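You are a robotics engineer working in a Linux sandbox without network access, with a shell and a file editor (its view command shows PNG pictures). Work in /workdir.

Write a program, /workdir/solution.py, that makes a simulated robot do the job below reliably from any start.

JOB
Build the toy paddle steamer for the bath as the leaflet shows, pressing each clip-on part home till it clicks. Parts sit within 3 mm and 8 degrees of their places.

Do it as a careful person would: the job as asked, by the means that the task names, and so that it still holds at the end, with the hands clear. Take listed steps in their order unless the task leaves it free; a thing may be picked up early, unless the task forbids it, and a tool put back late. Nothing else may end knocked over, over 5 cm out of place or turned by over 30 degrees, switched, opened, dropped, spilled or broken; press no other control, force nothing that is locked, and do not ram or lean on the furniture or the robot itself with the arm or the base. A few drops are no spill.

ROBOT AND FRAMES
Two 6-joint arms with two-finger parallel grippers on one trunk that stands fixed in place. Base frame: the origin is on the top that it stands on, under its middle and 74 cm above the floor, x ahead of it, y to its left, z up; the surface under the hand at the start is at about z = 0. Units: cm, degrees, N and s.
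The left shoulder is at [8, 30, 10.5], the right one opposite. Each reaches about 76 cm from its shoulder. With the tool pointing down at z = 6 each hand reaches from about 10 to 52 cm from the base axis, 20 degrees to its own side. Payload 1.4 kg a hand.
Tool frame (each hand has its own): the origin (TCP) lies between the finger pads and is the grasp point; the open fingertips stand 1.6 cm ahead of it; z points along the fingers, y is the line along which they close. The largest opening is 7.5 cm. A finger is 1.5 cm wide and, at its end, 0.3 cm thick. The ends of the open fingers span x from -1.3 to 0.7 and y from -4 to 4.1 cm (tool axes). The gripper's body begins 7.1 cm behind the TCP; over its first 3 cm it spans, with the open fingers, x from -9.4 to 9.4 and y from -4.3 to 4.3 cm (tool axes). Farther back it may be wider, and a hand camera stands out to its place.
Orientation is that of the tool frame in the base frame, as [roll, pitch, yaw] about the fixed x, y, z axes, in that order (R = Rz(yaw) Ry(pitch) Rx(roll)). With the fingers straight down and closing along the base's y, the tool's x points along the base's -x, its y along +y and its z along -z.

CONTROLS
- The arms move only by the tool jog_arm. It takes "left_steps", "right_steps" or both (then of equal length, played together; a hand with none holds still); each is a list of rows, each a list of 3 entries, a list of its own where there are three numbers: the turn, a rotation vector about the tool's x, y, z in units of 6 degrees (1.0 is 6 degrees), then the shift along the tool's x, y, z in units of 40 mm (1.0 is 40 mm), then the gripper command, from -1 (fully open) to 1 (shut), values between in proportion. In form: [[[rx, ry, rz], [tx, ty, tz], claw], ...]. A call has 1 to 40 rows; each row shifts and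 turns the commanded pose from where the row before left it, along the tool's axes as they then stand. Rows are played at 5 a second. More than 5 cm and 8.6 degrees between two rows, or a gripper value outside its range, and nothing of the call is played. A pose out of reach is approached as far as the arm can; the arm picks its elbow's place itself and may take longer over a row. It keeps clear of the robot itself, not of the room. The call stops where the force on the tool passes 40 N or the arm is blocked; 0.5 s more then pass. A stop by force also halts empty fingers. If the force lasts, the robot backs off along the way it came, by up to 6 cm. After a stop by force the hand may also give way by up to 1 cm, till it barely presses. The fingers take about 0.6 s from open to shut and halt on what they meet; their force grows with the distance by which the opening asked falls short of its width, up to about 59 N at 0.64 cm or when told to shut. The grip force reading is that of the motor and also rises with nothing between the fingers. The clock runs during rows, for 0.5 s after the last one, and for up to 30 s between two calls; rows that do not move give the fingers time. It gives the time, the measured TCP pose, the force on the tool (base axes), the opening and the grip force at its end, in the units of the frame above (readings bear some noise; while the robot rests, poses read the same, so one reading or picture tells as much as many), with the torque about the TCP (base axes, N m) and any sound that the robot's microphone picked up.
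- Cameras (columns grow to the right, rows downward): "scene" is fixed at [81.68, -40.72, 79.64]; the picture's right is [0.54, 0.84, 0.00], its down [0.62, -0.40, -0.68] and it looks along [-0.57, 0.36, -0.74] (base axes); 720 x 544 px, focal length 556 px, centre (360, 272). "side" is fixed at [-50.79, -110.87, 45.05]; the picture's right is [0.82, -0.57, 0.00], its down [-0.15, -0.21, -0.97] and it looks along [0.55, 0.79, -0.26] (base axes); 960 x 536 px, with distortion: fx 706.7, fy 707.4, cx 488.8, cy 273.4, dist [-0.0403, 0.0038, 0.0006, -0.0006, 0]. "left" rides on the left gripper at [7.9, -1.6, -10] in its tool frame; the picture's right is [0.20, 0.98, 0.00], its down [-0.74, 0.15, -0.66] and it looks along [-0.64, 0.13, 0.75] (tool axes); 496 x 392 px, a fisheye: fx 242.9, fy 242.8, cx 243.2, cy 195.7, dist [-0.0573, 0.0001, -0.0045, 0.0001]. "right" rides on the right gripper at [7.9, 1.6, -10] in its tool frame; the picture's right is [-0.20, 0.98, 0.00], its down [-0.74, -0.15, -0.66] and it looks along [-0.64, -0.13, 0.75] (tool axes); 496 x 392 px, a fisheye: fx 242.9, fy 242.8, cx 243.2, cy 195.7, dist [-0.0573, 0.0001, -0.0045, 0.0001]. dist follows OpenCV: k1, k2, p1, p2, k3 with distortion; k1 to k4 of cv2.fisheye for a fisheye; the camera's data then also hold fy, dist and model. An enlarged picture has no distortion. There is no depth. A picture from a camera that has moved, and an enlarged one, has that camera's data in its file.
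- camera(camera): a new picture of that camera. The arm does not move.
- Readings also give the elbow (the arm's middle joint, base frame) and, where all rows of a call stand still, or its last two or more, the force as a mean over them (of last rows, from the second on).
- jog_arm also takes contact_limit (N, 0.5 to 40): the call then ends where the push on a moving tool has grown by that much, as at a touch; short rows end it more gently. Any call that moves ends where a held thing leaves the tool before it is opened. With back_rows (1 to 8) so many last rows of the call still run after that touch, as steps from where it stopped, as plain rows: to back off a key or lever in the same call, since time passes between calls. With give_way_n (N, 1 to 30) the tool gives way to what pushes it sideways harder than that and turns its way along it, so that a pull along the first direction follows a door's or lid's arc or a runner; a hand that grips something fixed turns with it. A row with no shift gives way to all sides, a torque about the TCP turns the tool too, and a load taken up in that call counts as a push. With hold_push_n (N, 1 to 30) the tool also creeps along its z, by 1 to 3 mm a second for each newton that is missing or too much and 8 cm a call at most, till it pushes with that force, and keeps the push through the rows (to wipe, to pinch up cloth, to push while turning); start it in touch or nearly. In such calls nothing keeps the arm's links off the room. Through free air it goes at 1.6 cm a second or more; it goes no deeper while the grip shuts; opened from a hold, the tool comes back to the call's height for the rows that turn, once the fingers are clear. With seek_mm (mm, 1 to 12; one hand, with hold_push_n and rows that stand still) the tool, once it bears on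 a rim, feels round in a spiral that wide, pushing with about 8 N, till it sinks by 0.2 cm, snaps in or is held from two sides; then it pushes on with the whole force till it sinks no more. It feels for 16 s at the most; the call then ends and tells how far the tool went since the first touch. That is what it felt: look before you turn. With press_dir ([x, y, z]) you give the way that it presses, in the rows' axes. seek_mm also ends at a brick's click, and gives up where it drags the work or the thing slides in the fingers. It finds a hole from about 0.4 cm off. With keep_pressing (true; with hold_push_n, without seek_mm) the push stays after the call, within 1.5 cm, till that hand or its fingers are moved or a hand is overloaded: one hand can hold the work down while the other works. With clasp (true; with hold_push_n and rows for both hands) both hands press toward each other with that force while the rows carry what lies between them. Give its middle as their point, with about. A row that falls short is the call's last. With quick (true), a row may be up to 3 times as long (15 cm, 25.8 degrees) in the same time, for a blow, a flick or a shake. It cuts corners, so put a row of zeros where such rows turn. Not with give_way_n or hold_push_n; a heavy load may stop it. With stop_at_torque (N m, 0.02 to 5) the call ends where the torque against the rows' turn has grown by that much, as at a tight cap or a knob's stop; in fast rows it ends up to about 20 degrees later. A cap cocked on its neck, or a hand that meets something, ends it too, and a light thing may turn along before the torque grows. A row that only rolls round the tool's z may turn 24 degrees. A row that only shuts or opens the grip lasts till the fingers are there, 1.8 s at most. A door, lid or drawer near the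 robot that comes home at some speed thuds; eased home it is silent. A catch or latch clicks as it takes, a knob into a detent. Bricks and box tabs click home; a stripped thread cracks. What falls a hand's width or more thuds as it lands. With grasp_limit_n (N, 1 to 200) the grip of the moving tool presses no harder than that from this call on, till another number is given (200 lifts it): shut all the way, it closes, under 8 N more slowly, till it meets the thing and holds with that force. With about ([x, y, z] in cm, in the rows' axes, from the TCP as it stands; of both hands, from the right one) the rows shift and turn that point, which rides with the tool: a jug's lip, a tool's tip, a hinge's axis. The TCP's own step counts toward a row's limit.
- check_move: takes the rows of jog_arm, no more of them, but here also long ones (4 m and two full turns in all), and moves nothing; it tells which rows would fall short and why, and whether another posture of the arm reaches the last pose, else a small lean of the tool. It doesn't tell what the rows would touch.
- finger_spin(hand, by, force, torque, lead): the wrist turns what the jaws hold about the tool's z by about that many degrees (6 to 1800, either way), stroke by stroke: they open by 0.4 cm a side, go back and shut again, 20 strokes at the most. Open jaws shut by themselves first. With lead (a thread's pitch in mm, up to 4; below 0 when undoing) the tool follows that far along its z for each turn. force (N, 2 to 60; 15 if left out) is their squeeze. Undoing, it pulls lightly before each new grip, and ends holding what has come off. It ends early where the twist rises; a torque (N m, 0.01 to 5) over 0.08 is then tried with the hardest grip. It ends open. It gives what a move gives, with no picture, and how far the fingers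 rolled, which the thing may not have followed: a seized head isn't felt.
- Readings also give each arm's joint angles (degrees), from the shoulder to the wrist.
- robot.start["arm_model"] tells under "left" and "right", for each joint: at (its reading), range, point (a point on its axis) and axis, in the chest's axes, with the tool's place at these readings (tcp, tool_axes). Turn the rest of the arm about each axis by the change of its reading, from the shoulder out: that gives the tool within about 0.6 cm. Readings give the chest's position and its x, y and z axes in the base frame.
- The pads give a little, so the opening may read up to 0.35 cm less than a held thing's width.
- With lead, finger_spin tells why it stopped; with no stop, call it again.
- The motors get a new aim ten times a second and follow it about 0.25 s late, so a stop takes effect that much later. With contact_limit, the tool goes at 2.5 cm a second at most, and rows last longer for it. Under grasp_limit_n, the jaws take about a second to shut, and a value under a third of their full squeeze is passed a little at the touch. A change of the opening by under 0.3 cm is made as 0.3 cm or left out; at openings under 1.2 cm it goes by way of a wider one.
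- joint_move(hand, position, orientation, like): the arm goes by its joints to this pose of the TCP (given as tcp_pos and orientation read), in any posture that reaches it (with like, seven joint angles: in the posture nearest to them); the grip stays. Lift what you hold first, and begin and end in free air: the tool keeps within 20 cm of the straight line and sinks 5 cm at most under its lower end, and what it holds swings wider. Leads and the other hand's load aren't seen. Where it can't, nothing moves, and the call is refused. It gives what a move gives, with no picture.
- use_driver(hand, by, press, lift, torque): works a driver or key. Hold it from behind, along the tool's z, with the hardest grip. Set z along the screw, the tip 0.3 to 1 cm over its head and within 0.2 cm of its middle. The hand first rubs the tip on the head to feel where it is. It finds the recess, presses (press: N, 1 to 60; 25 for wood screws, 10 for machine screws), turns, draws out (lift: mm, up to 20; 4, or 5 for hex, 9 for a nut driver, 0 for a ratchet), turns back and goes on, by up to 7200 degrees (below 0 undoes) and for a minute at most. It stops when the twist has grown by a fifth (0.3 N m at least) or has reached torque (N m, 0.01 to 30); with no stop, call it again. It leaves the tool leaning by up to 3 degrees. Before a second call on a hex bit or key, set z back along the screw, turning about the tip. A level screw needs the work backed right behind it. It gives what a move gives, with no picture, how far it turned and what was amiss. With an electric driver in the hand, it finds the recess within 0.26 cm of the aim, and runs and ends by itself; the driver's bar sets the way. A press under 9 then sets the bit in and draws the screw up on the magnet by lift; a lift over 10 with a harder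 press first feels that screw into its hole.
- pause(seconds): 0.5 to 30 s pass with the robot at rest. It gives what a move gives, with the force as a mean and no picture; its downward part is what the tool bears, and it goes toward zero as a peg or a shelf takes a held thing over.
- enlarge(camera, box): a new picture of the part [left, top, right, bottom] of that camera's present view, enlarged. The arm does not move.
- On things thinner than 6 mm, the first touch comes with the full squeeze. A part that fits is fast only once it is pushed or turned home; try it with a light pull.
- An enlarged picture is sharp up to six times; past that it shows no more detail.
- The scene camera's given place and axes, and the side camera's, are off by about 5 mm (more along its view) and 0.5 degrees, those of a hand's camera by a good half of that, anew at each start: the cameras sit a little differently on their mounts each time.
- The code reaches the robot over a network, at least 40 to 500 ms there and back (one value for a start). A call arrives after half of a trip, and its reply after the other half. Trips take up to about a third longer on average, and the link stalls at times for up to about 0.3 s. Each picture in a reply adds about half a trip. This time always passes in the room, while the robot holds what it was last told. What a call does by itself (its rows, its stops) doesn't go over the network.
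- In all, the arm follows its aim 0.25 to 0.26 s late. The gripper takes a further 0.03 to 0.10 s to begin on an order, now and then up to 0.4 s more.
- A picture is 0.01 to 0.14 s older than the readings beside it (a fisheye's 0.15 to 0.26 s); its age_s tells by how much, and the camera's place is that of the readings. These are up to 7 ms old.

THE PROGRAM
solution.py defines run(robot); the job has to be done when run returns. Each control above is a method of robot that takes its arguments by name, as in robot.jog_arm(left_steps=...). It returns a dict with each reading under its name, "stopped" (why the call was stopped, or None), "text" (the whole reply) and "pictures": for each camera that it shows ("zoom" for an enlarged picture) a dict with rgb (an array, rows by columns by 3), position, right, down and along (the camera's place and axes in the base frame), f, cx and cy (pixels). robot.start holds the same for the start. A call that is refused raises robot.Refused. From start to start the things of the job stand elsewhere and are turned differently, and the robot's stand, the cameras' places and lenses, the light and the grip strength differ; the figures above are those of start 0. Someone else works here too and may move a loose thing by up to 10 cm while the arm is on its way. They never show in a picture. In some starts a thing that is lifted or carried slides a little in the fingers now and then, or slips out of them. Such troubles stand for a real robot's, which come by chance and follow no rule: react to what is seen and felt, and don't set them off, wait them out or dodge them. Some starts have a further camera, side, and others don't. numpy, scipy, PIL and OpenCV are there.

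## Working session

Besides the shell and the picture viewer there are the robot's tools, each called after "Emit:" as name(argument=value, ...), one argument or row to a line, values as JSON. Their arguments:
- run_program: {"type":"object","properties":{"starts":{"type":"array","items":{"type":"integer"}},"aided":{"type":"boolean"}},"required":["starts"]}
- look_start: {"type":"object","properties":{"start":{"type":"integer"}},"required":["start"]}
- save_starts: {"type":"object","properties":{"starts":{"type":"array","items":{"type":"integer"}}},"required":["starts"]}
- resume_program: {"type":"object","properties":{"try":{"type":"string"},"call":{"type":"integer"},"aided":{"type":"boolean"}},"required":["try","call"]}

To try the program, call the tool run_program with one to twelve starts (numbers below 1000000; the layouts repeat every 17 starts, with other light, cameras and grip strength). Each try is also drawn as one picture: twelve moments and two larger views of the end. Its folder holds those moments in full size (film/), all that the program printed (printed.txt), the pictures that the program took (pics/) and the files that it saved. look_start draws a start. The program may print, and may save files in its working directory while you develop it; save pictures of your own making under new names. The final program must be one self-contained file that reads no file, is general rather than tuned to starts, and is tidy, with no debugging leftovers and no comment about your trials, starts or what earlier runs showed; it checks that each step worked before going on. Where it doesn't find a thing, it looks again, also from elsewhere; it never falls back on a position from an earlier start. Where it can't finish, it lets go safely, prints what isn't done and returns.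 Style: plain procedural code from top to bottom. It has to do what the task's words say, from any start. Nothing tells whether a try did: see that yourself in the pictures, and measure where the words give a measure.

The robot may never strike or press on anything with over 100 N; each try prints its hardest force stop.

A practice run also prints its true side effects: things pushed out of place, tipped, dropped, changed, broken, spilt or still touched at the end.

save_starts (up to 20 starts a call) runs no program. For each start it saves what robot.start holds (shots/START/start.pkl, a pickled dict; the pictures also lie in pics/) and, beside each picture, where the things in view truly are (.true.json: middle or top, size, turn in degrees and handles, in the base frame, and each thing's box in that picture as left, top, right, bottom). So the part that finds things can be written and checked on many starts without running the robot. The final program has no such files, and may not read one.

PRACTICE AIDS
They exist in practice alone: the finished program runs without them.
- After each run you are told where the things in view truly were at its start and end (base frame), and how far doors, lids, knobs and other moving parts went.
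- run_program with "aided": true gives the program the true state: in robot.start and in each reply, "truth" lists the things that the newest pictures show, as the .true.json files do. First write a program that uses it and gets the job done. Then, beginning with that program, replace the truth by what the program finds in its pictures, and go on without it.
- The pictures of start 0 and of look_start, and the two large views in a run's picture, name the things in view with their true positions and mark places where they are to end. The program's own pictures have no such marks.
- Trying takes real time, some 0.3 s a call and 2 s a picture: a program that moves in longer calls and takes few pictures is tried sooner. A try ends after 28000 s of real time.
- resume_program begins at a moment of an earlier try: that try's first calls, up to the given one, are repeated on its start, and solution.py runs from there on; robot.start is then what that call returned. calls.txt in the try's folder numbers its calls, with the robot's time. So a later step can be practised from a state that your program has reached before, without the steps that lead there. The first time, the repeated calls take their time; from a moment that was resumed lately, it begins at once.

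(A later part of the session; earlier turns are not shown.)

View /workdir/v/s.jpg

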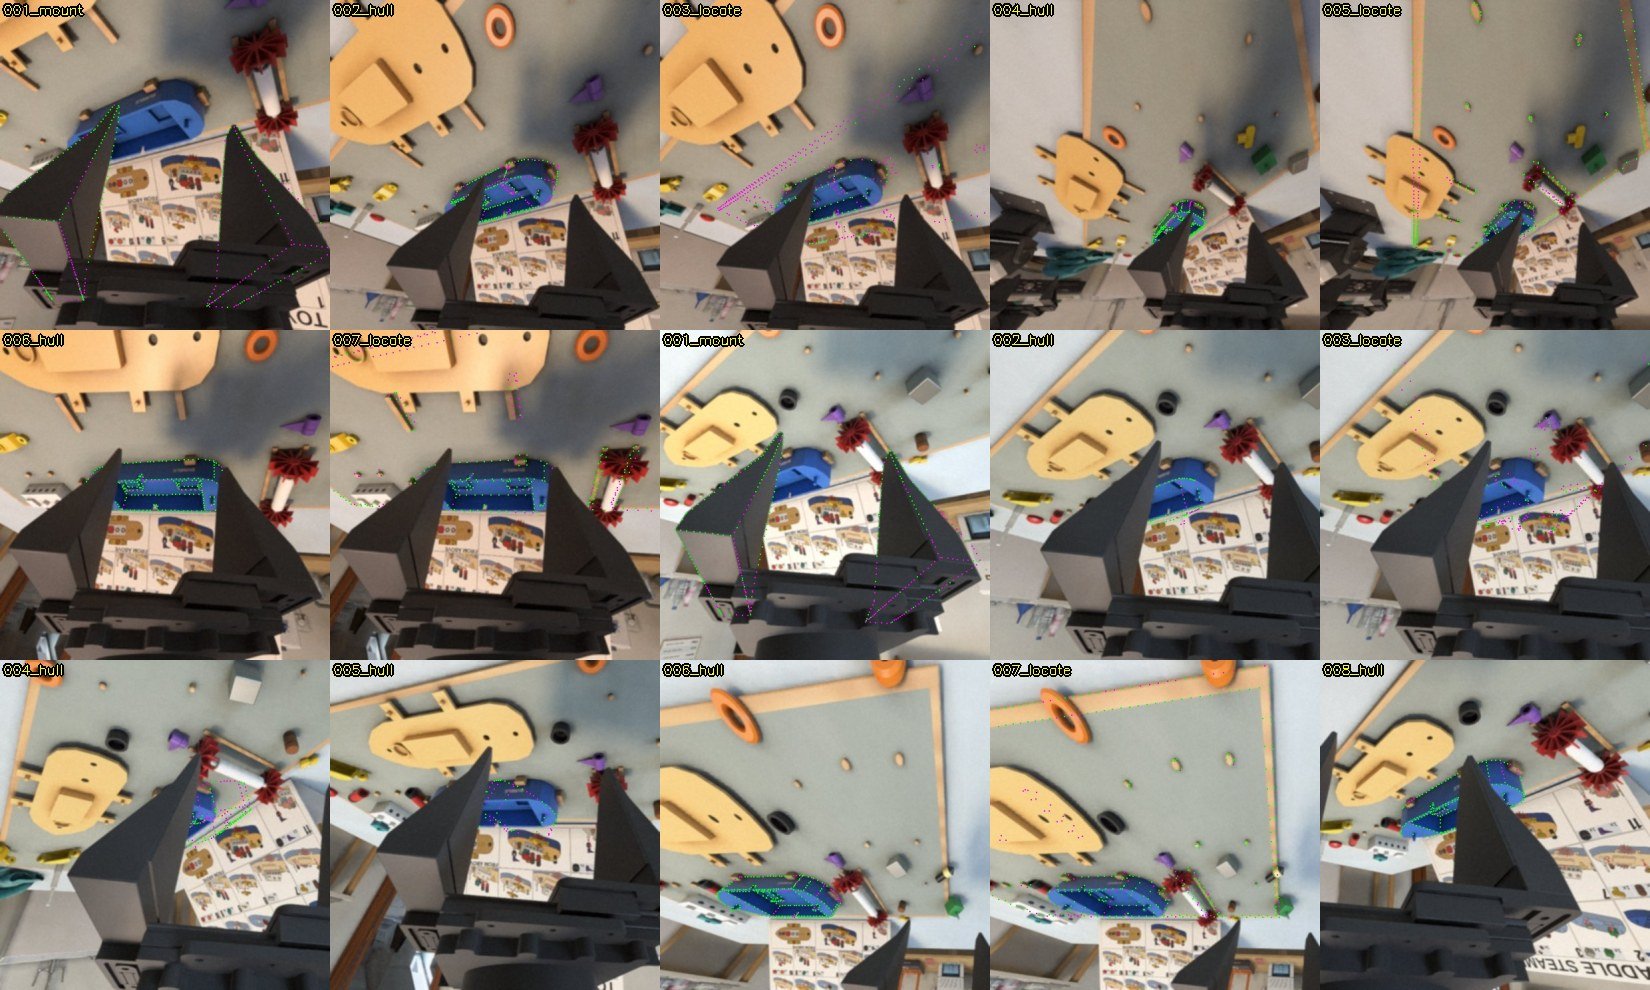

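```bash
cd /workdir; wc -l p/*.py; ls
```

```text
   94 p/00_head.py
  108 p/10_mesh.py
  160 p/20_shapes.py
   29 p/25_parts.py
  202 p/30_fit.py
  200 p/35_search.py
  142 p/40_arm.py
  161 p/45_room.py
  147 p/50_look.py
  250 p/55_survey.py
  169 p/60_grasp.py
  217 p/65_hold.py
   52 p/85_dev.py
   30 p/90_run.py
 1961 total
build.py
cmp.py
dev.py
e1.py
lint.py
p
pics
pics.py
rep.py
runs
shapefit.py
shots
solution.py
src
start0
t1.py
t10.py
t11.py
t12.py
t13.py
t14.py
t15.py
t16.py
t2.py
t3.py
t4.py
t5.py
t6.py
t7.py
t8.py
t9.py
v
x
```

```bash
cd /workdir; cat p/00_head.py p/10_mesh.py p/20_shapes.py p/25_parts.py
```

```text
"""Builds the toy paddle steamer with two arms, guided by models of its parts that are fitted to camera pictures.

Lengths are in cm and angles in degrees. A pose is a 4x4 matrix. The boat's frame has x toward the bow and z up.
"""
import os
from functools import cache

for _name in ("OPENBLAS_NUM_THREADS", "OMP_NUM_THREADS"):
    os.environ.setdefault(_name, "1")

import cv2
import numpy as np
from scipy.spatial import ConvexHull
from scipy.spatial.transform import Rotation

cv2.setNumThreads(1)


# ---------------------------------------------------------------- poses

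def rx(a):
    c, s = np.cos(np.radians(a)), np.sin(np.radians(a))
    return np.array([[1, 0, 0], [0, c, -s], [0, s, c]])


def ry(a):
    c, s = np.cos(np.radians(a)), np.sin(np.radians(a))
    return np.array([[c, 0, s], [0, 1, 0], [-s, 0, c]])


def rz(a):
    c, s = np.cos(np.radians(a)), np.sin(np.radians(a))
    return np.array([[c, -s, 0], [s, c, 0], [0, 0, 1]])


def pose(R=None, p=(0, 0, 0)):
    T = np.eye(4)
    if R is not None:
        T[:3, :3] = R
    T[:3, 3] = p
    return T


def shift(x, y, z):
    return pose(None, (x, y, z))


def inv(T):
    return pose(T[:3, :3].T, -T[:3, :3].T @ T[:3, 3])


def apply(T, points):
    return np.asarray(points, float) @ T[:3, :3].T + T[:3, 3]


def rot(vector):
    return Rotation.from_rotvec(vector).as_matrix()


def rotvec(R):
    return Rotation.from_matrix(R).as_rotvec()


def angle(R):
    return np.degrees(np.arccos(np.clip((np.trace(R[:3, :3]) - 1) / 2, -1, 1)))


def norm(v):
    return np.linalg.norm(v, axis=-1)


def unit(v):
    return np.asarray(v, float) / np.maximum(norm(v), 1e-12)[..., None]


def turn_between(a, b):
    """The smallest rotation that takes direction a to direction b."""
    axis = np.cross(a, b)
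    if norm(axis) < 1e-9:
        return np.eye(3) if np.dot(a, b) > 0 else rot(np.pi * unit(np.cross(a, [0.6, 0.7, 0.4])))
    return rot(unit(axis) * np.arctan2(norm(axis), np.dot(a, b)))


def nudge(T, d, pivot):
    """T turned by the rotation vector d[:3] about the point pivot, and shifted by d[3:]."""
    R = rot(d[:3])
    return pose(R, pivot - R @ pivot + d[3:]) @ T


def difference(T, T0, local):
    """The turn and the shift of the body's point local that lead from T0 to T."""
    return np.r_[rotvec(T[:3, :3] @ T0[:3, :3].T), apply(T, local) - apply(T0, local)]


# ---------------------------------------------------------------- meshes

COLOURS = ("none", "blue", "green", "steel", "white", "red", "tan", "black", "cream", "brown", "yellow", "teal",
           "orange", "purple", "glass", "wood", "mat", "hand")


def lathe(profile, colours, n=28):
    """A solid of revolution; the profile (radius, height) runs up its outside."""
    a = np.arange(n) * 2 * np.pi / n
    colours = [colours] * len(profile) if isinstance(colours, str) else colours
    V, rings, F, C = [], [], [], []
    for k, (r, z) in enumerate(profile):
        if k and profile[k] == profile[0]:
            rings.append(rings[0])
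        elif r == 0:
            rings.append([len(V)] * n)
            V.append((0, 0, z))
        else:
            rings.append(list(range(len(V), len(V) + n)))
            V.extend(zip(1.004 * r * np.cos(a), 1.004 * r * np.sin(a), [z] * n))
    for low, high, colour in zip(rings, rings[1:], colours):
        for i in range(n):
            for f in ((low[i - 1], low[i], high[i]), (low[i - 1], high[i], high[i - 1])):
                if len(set(f)) == 3:
                    F.append(f)
                    C.append(COLOURS.index(colour))
    return np.array(V, float), np.array(F), np.array(C)


def convex(points, colour):
    V = np.array(points, float)
    hull = ConvexHull(V)
    F = hull.simplices.copy()
    flipped = (np.cross(V[F[:, 1]] - V[F[:, 0]], V[F[:, 2]] - V[F[:, 0]]) * hull.equations[:, :3]).sum(1) < 0
    F[flipped] = F[flipped, ::-1]
    return V, F, np.full(len(F), COLOURS.index(colour))


def prism(outline, z0, z1, colour):
    return convex([(x, y, z) for z in (z0, z1) for x, y in outline], colour)


def slab(outline, y0, y1, colour):
    return convex([(x, y, z) for y in (y0, y1) for x, z in outline], colour)


def box(x0, x1, y0, y1, z0, z1, colour, bevel=0):
    arcs = unit([(u, v, 5 - u - v) for u in range(6) for v in range(6 - u)]) if bevel else np.ones((1, 3))
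    corners = [(x + i * bevel * u, y + j * bevel * v, z + k * bevel * w)
               for x, i in ((x0, 1), (x1, -1)) for y, j in ((y0, 1), (y1, -1)) for z, k in ((z0, 1), (z1, -1))
               for u, v, w in 1 - arcs]
    return convex(corners, colour)


def pin(x, y, r, z0, z1, colour, chamfer=0.08):
    return put(lathe([(0, z0), (r, z0), (r, z1 - chamfer), (r - chamfer, z1), (0, z1)], colour, 20), shift(x, y, 0))


def patch(outline, colour):
    """A flat mark that faces up; its outline runs counter-clockwise."""
    n = len(outline)
    return (np.array([(x, y, 0.003) for x, y in outline]), np.array([(0, i, i + 1) for i in range(1, n - 1)]),
            np.full(n - 2, COLOURS.index(colour)))


def spot(r, colour):
    return patch([(r * np.cos(a), r * np.sin(a)) for a in np.arange(20) * np.pi / 10], colour)


def oblong(w, h, colour):
    return patch([(-w / 2, -h / 2), (w / 2, -h / 2), (w / 2, h / 2), (-w / 2, h / 2)], colour)


def put(solid, T):
    return apply(T, solid[0]), solid[1], solid[2]


def twice(*solids):
    """The solids and their copies turned half round z."""
    return [put(s, pose(rz(a))) for s in solids for a in (0, 180)]


def mirrored(*solids):
    """The solids and their mirror images across y = 0."""
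    return list(solids) + [(V * [1, -1, 1], F[:, ::-1], C) for V, F, C in solids]


def mesh(solids):
    """Joins solids and lists their edges, each with the faces on its two sides."""
    starts = np.cumsum([0] + [len(s[0]) for s in solids])
    V = np.vstack([s[0] for s in solids])
    F = np.vstack([s[1] + k for s, k in zip(solids, starts)])
    C = np.concatenate([s[2] for s in solids])
    cross = np.cross(V[F[:, 1]] - V[F[:, 0]], V[F[:, 2]] - V[F[:, 0]])
    N = unit(cross)
    sides = {}
    for k, (a, b, c) in enumerate(F.tolist()):
        for edge in ((a, b), (b, c), (c, a)):
            sides.setdefault((min(edge), max(edge)), []).append(k)
    E, EF = np.array(list(sides)), np.array([(f[0], f[-1]) for f in sides.values()])
    bend = (N[EF[:, 0]] * N[EF[:, 1]]).sum(1)
    sharp = (bend < 0.94) | (C[EF[:, 0]] != C[EF[:, 1]]) | (EF[:, 0] == EF[:, 1])
    keep = sharp | (bend < 0.9999)
    middle = (V.min(0) + V.max(0)) / 2
    return dict(V=V, F=F, C=C, N=N, area=norm(cross) / 2, E=E[keep], EF=EF[keep], sharp=sharp[keep],
                middle=middle, radius=norm(V - middle).max())


# ---------------------------------------------------------------- the shapes, each with its foot at z = 0

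STERN = [(-12.8, 0), (-12.51, 2.19), (-11.3, 3.71), (-9.53, 4.3)]
BOW = [(13.09, 0), (11.5, 1.89), (9.0, 3.49), (6.11, 4.3)]


def both_sides(outline):
    return outline + [(x, -y) for x, y in outline if y]


def socket(x, a, b):
    ends, sides = box(a, a + 0.22, -b - 0.22, b + 0.22, 0.4, 1.12, "blue"), box(-a, a, b, b + 0.22, 0.4, 1.12, "blue")
    return [put(s, shift(x, 0, 0)) for s in twice(ends, sides)]


def hull_shape():
    top, aft, fore, beam, inner, slot, half = 3.96, STERN[-1][0], BOW[-1][0], 4.31, 3.9, -0.5, 0.36
    solids = [prism(both_sides(end), 0, top, "blue") for end in (STERN, BOW)]
    solids += [box(aft, fore, -inner, inner, 0, 0.4, "blue")]
    solids += mirrored(box(slot - half, slot + half, inner, beam, 0, 2.75, "blue"), *[
        slab([(end, 0), (slot + s * half, 0), (slot + s * half, top - 0.35), (slot + s * 0.55, top), (end, top)],
             inner, beam, "blue") for end, s in ((aft, -1), (fore, 1))])
    solids += [pin(x, 0, 0.29, top, top + 1.59, "blue") for x in (-10.9, 9.5)]
    return solids + socket(-6.9, 1.755, 1.555) + socket(3.5, 1.45, 1.45)


def deck_shape():
    top = 0.4
    solids = [prism(both_sides(STERN + BOW), 0, top, "tan")]
    for x in (-4.4, 3.4):
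        solids += mirrored(box(x - 0.79, x + 0.79, 4.2, 6.59, 0.04, top, "tan"),
                           pin(x, 5.5, 0.245, top, top + 0.69, "tan", 0.06))
    block = [(0.4 + i * (4.18 - u), j * (1.965 - v)) for i in (1, -1) for j in (1, -1)
             for u, v in ((0, 0.3), (0.03, 0.17), (0.1, 0.08), (0.18, 0.03), (0.3, 0))]
    solids += [prism(block, top, 1.56, "tan"),
               put(lathe([(1.17, top), (1.17, 0.9), (1.0, 0.9), (1.0, top)], "tan"), shift(6.98, 0, 0))]
    return solids + [put(spot(r, "none"), shift(x, 0, top)) for x, r in ((-10.9, 0.34), (-6.9, 0.43), (9.5, 0.34))]


def motor_shape():
    return [box(-1.6, 1.6, -1.4, 1.4, 0, 3.2, "green", 0.13), pin(0, 0, 0.25, 3.2, 5.4, "steel", 0.12)]


def ballast_shape():
    return [box(-1.29, 1.29, -1.29, 1.29, 0, 2.385, "steel")]


def shaft_shape():
    """The paddle shaft lies along y, with its axis at z = 0."""
    r, half, axle, inside, outside = 0.85, 3.74, 0.3, 4.8, 6.19
    tube = lathe([(axle, -inside), (axle, -half), (r - 0.08, -half), (r, 0.08 - half), (r, half - 0.08),
                  (r - 0.08, half), (axle, half), (axle, inside)], "white")
    disc = lathe([(0, inside), (0.4, inside), (0.4, 5.29), (1.9, 5.29), (1.9, 5.7), (0.4, 5.7), (0.4, outside),
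                  (0, outside)], "red", 24)
    blades = [put(box(-2.59, 2.59, inside, outside, -0.1, 0.1, "red"), pose(ry(a))) for a in range(0, 180, 30)]
    return [put(tube, pose(rx(-90)))] + mirrored(put(disc, pose(rx(-90))), *blades)


def mast_shape():
    return [lathe([(0, 1.5), (0.3, 1.5), (0.3, 0), (0.745, 0), (0.745, 1.99), (0.595, 2.45), (0.595, 5.5), (0.345, 5.5),
                   (0.345, 9.11), (0.265, 9.19), (0, 9.19)], "white")]


def lantern_shape():
    return [lathe([(0, 1.4), (0.32, 1.4), (0.32, 0), (0.685, 0), (0.685, 2.08), (0.785, 2.08), (0.785, 3.2),
                   (0.89, 3.2), (0.18, 3.9), (0, 3.9)], ["black"] * 4 + ["cream"] * 2 + ["black"] * 3)]


def barrel_shape():
    half = [(0, 0), (0.76, 0), (0.83, 0.31), (0.85, 0.6), (0.85, 0.79)]
    return [lathe(half + [(r, 2.585 - z) for r, z in half[::-1]],
                  ["brown"] * 3 + ["black", "brown", "black"] + ["brown"] * 3)]


def knob_shape():
    neck, top, corner = 1.38, 2.8, 0.42
    blade = [(i * (1.4 - corner + corner * np.cos(a)), z + j * corner * (np.sin(a) - 1))
             for i in (1, -1) for z, j in ((neck, -1), (top, 1)) for a in np.radians(np.arange(0, 91, 18))]
    return [lathe([(0, 1.2), (0.36, 1.2), (0.36, 0), (0.6, 0), (0.6, neck), (0, neck)], "yellow"),
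            slab(blade, -0.275, 0.275, "yellow")]


def cabin_shape():
    a, b, top = 4.65, 2.45, 2.98
    return ([box(-a, a, -b, b, 0, top, "white"), box(2.26, 3.94, -1.23, 1.23, top, top + 0.7, "white"),
             put(oblong(2 * a - 0.8, 2 * b - 0.8, "none"), pose(rx(180)))]
            + [pin(x, 0, 0.6, top, 4.0, "white", 0.1) for x in (-3.3, -0.3)]
            + twice(*[put(spot(0.43, "glass"), pose(rx(90), (1.7 * k, -b - 0.03, 1.99))) for k in range(-2, 3)]))


def guard_shape():
    arch = [(2.78, 0), (3.0, 0.17), (2.26, 1.16), (1.21, 1.81), (0, 2.04)]
    eye = lathe([(0.29, 0), (0.75, 0), (0.75, 0.78), (0.29, 0.78), (0.29, 0)], "yellow")
    return [slab(arch + [(-x, z) for x, z in arch[:-1]], -1.15, 1.15, "yellow"),
            put(oblong(5.3, 1.9, "none"), pose(rx(180))),
            lathe([(0.9, 1.6), (0.9, 2.08), (0, 2.08)], "yellow"), pin(0, 0, 0.44, 2.08, 2.98, "yellow")
            ] + twice(put(eye, shift(3.9, 0, 0)), box(2.5, 3.4, -0.45, 0.45, 0, 0.57, "yellow"))


def wheelhouse_shape():
    a, b, top = 1.29, 1.69, 2.38
    return ([box(-a, a, -b, b, 0, top, "teal"), pin(0, 0, 0.395, top, 2.99, "teal"),
             put(oblong(1.8, 2.6, "none"), pose(rx(180)))]
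            + twice(put(oblong(1.6, 0.81, "glass"), pose(rx(90), (0, -b - 0.01, 1.59))),
                    put(oblong(2.4, 0.81, "glass"), pose(rz(90) @ rx(90), (a + 0.01, 0, 1.59)))))


def funnel_shape():
    return [lathe([(0.7, 0), (1.0, 0), (1.0, 3.6), (1.045, 3.6), (1.045, 4.6), (0.635, 4.6), (0.635, 3.6),
                   (0.635, 0.07), (0.7, 0)], ["red"] * 2 + ["black"] * 4 + ["red"] * 2)]


def ring_shape():
    return [lathe([(0.675, 0), (1.117, 0), (1.297, 0.196), (1.297, 0.589), (1.117, 0.785), (0.675, 0.785),
                   (0.52, 0.63), (0.52, 0.155), (0.675, 0)], "orange")]


def roof_shape():
    return [lathe([(0, 0.7), (0.45, 0.7), (0.45, 0), (1.79, 0), (1.79, 0.79), (1.07, 1.18), (0.45, 1.43), (0, 1.5)],
                  "red", 32)]


def basket_shape():
    return [lathe([(0.41, 0), (1.045, 0), (1.045, 0.49), (1.14, 0.49), (1.14, 1.495), (0.84, 1.495), (0.84, 0.49),
                   (0.41, 0.49), (0.41, 0)], "black")]


def flag_shape():
    r = 0.695
    return [lathe([(0, 1.2), (0.4, 1.2), (0.4, 0.08), (0.46, 0), (r, 0), (r, 1.12), (r, 1.18), (r, 1.9), (0.565, 2.0),
                   (0, 2.0)], ["purple"] * 5 + ["none"] + ["purple"] * 3),
            slab([(-0.6, 0.5), (-0.6, 1.9), (-2.99, 1.18)], -0.04, 0.04, "purple")]


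MAST_PEG = (33, -10, 0)


def board_shape():
    """The board with its cradle, rails and pegs, in the boat's frame."""
    solids = [box(-39.44, 38.45, -20.97, 8.93, -0.9, 0, "wood"), put(oblong(76.42, 28.43, "mat"), shift(-0.5, -6.02, 0))]
    solids += mirrored(*[box(x - 0.78, x + 0.78, 4.39, 5.2, 0, 1.36, "wood") for x in (-8.0, 4.7)])
    solids += [box(x - 0.4, x + 0.4, -1.19, 1.19, 0, 1.36, "wood") for x in (-13.28, 13.58)]
    solids += [box(x - 0.28, x + 0.28, -5.6, 7.55, 0, 0.38, "wood") for x in (-22.8, -19.2)]
    solids += [box(x - 0.4, x + 0.4, -16.35, -11.4, 0, 0.8, "wood") for x in (-8.3, 6.7)]
    pegs = ((-29, -17, 0.4, 0.48), (-35, -17, 0.4, 0.48), (-22, -16, 0.3, 0.48), (-27, -9.5, 0.3, 0.78),
            (-35, -9.5, 0.25, 0.78), (-35, -2, 0.2, 0.78), (25, -3, 0.5, 0.78), (19.5, -3, 0.5, 0.78),
            (*MAST_PEG[:2], 0.25, 0.78))
    return solids + [pin(x, y, r, 0, high, "wood") for x, y, r, high in pegs]


# A finger in the tool's frame, with its pad at y = 0: z, then its back and front in x and its inside and outside in y.
FINGER = np.array([(1.33, -0.7, 0.61, 0, 0.24), (-1.6, -3.03, 0.76, 0.05, 0.655), (-5.9, -6.9, 1.0, 0.32, 2.3),
                   (-6.6, -9.4, 1.0, 0.37, 2.3)])


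def finger_shape():
    rings = [[(x, y, z) for x in (back, front) for y in (inner, outer)] for z, back, front, inner, outer in FINGER]
    return [convex(a + b, "hand") for a, b in zip(rings, rings[1:])]


SHAPES = {name: mesh(solids) for name, solids in dict(
    hull=hull_shape(), deck=deck_shape(), motor=motor_shape(), ballast=ballast_shape(), shaft=shaft_shape(),
    mast=mast_shape(), lantern=lantern_shape(), barrel=barrel_shape(), knob=knob_shape(), cabin=cabin_shape(),
    guard=guard_shape(), wheelhouse=wheelhouse_shape(), funnel=funnel_shape(), ring=ring_shape(), roof=roof_shape(),
    basket=basket_shape(), flag=flag_shape(), board=board_shape()).items()}
FINGERS = {1: mesh(finger_shape()), -1: mesh(mirrored(*finger_shape())[3:])}
PALM = mesh([box(-9.6, 2.0, -4.4, 4.4, -9, -5.9, "hand")])
ROUND = ("mast", "lantern", "barrel", "funnel", "ring", "roof", "basket")
HERE = np.eye(4)
UP = np.array([0, 0, 1.0])
BOARD_TOP = 0.9

# The leaflet's steps in their order: the part, what takes it, its seat in the boat's frame,
# and how far above the seat it comes free.
LEAFLET = [dict(zip(("kind", "onto", "seat", "entry"), step)) for step in (
    ("motor", "hull", (-6.9, 0, 0.4), 0.72), ("ballast", "hull", (3.5, 0, 0.4), 0.72),
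    ("shaft", "hull", (-0.5, 0, 3.05), 1.1),
    ("deck", "hull", (0, 0, 3.96), 1.84),
    ("mast", "deck", (9.5, 0, 4.36), 1.19), ("lantern", "deck", (-10.9, 0, 4.36), 1.19),
    ("barrel", "deck", (6.98, 0, 4.36), 0.5), ("knob", "deck", (-6.9, 0, 4.6), 1.2),
    ("cabin", "deck", (0.4, 0, 4.36), 1.16),
    ("guard", "deck", (-0.5, 5.5, 4.36), 0.69), ("guard", "deck", (-0.5, -5.5, 4.36), 0.69),
    ("wheelhouse", "cabin", (3.5, 0, 7.34), 0.7),
    ("funnel", "cabin", (0.1, 0, 7.34), 1.02), ("funnel", "cabin", (-2.9, 0, 7.34), 1.02),
    ("ring", "guard", (-0.5, 5.5, 6.44), 0.9), ("ring", "guard", (-0.5, -5.5, 6.44), 0.9),
    ("roof", "wheelhouse", (3.5, 0, 9.72), 0.61),
    ("basket", "mast", (9.5, 0, 9.86), 3.69), ("flag", "mast", (9.5, 0, 12.35), 1.2))]
```

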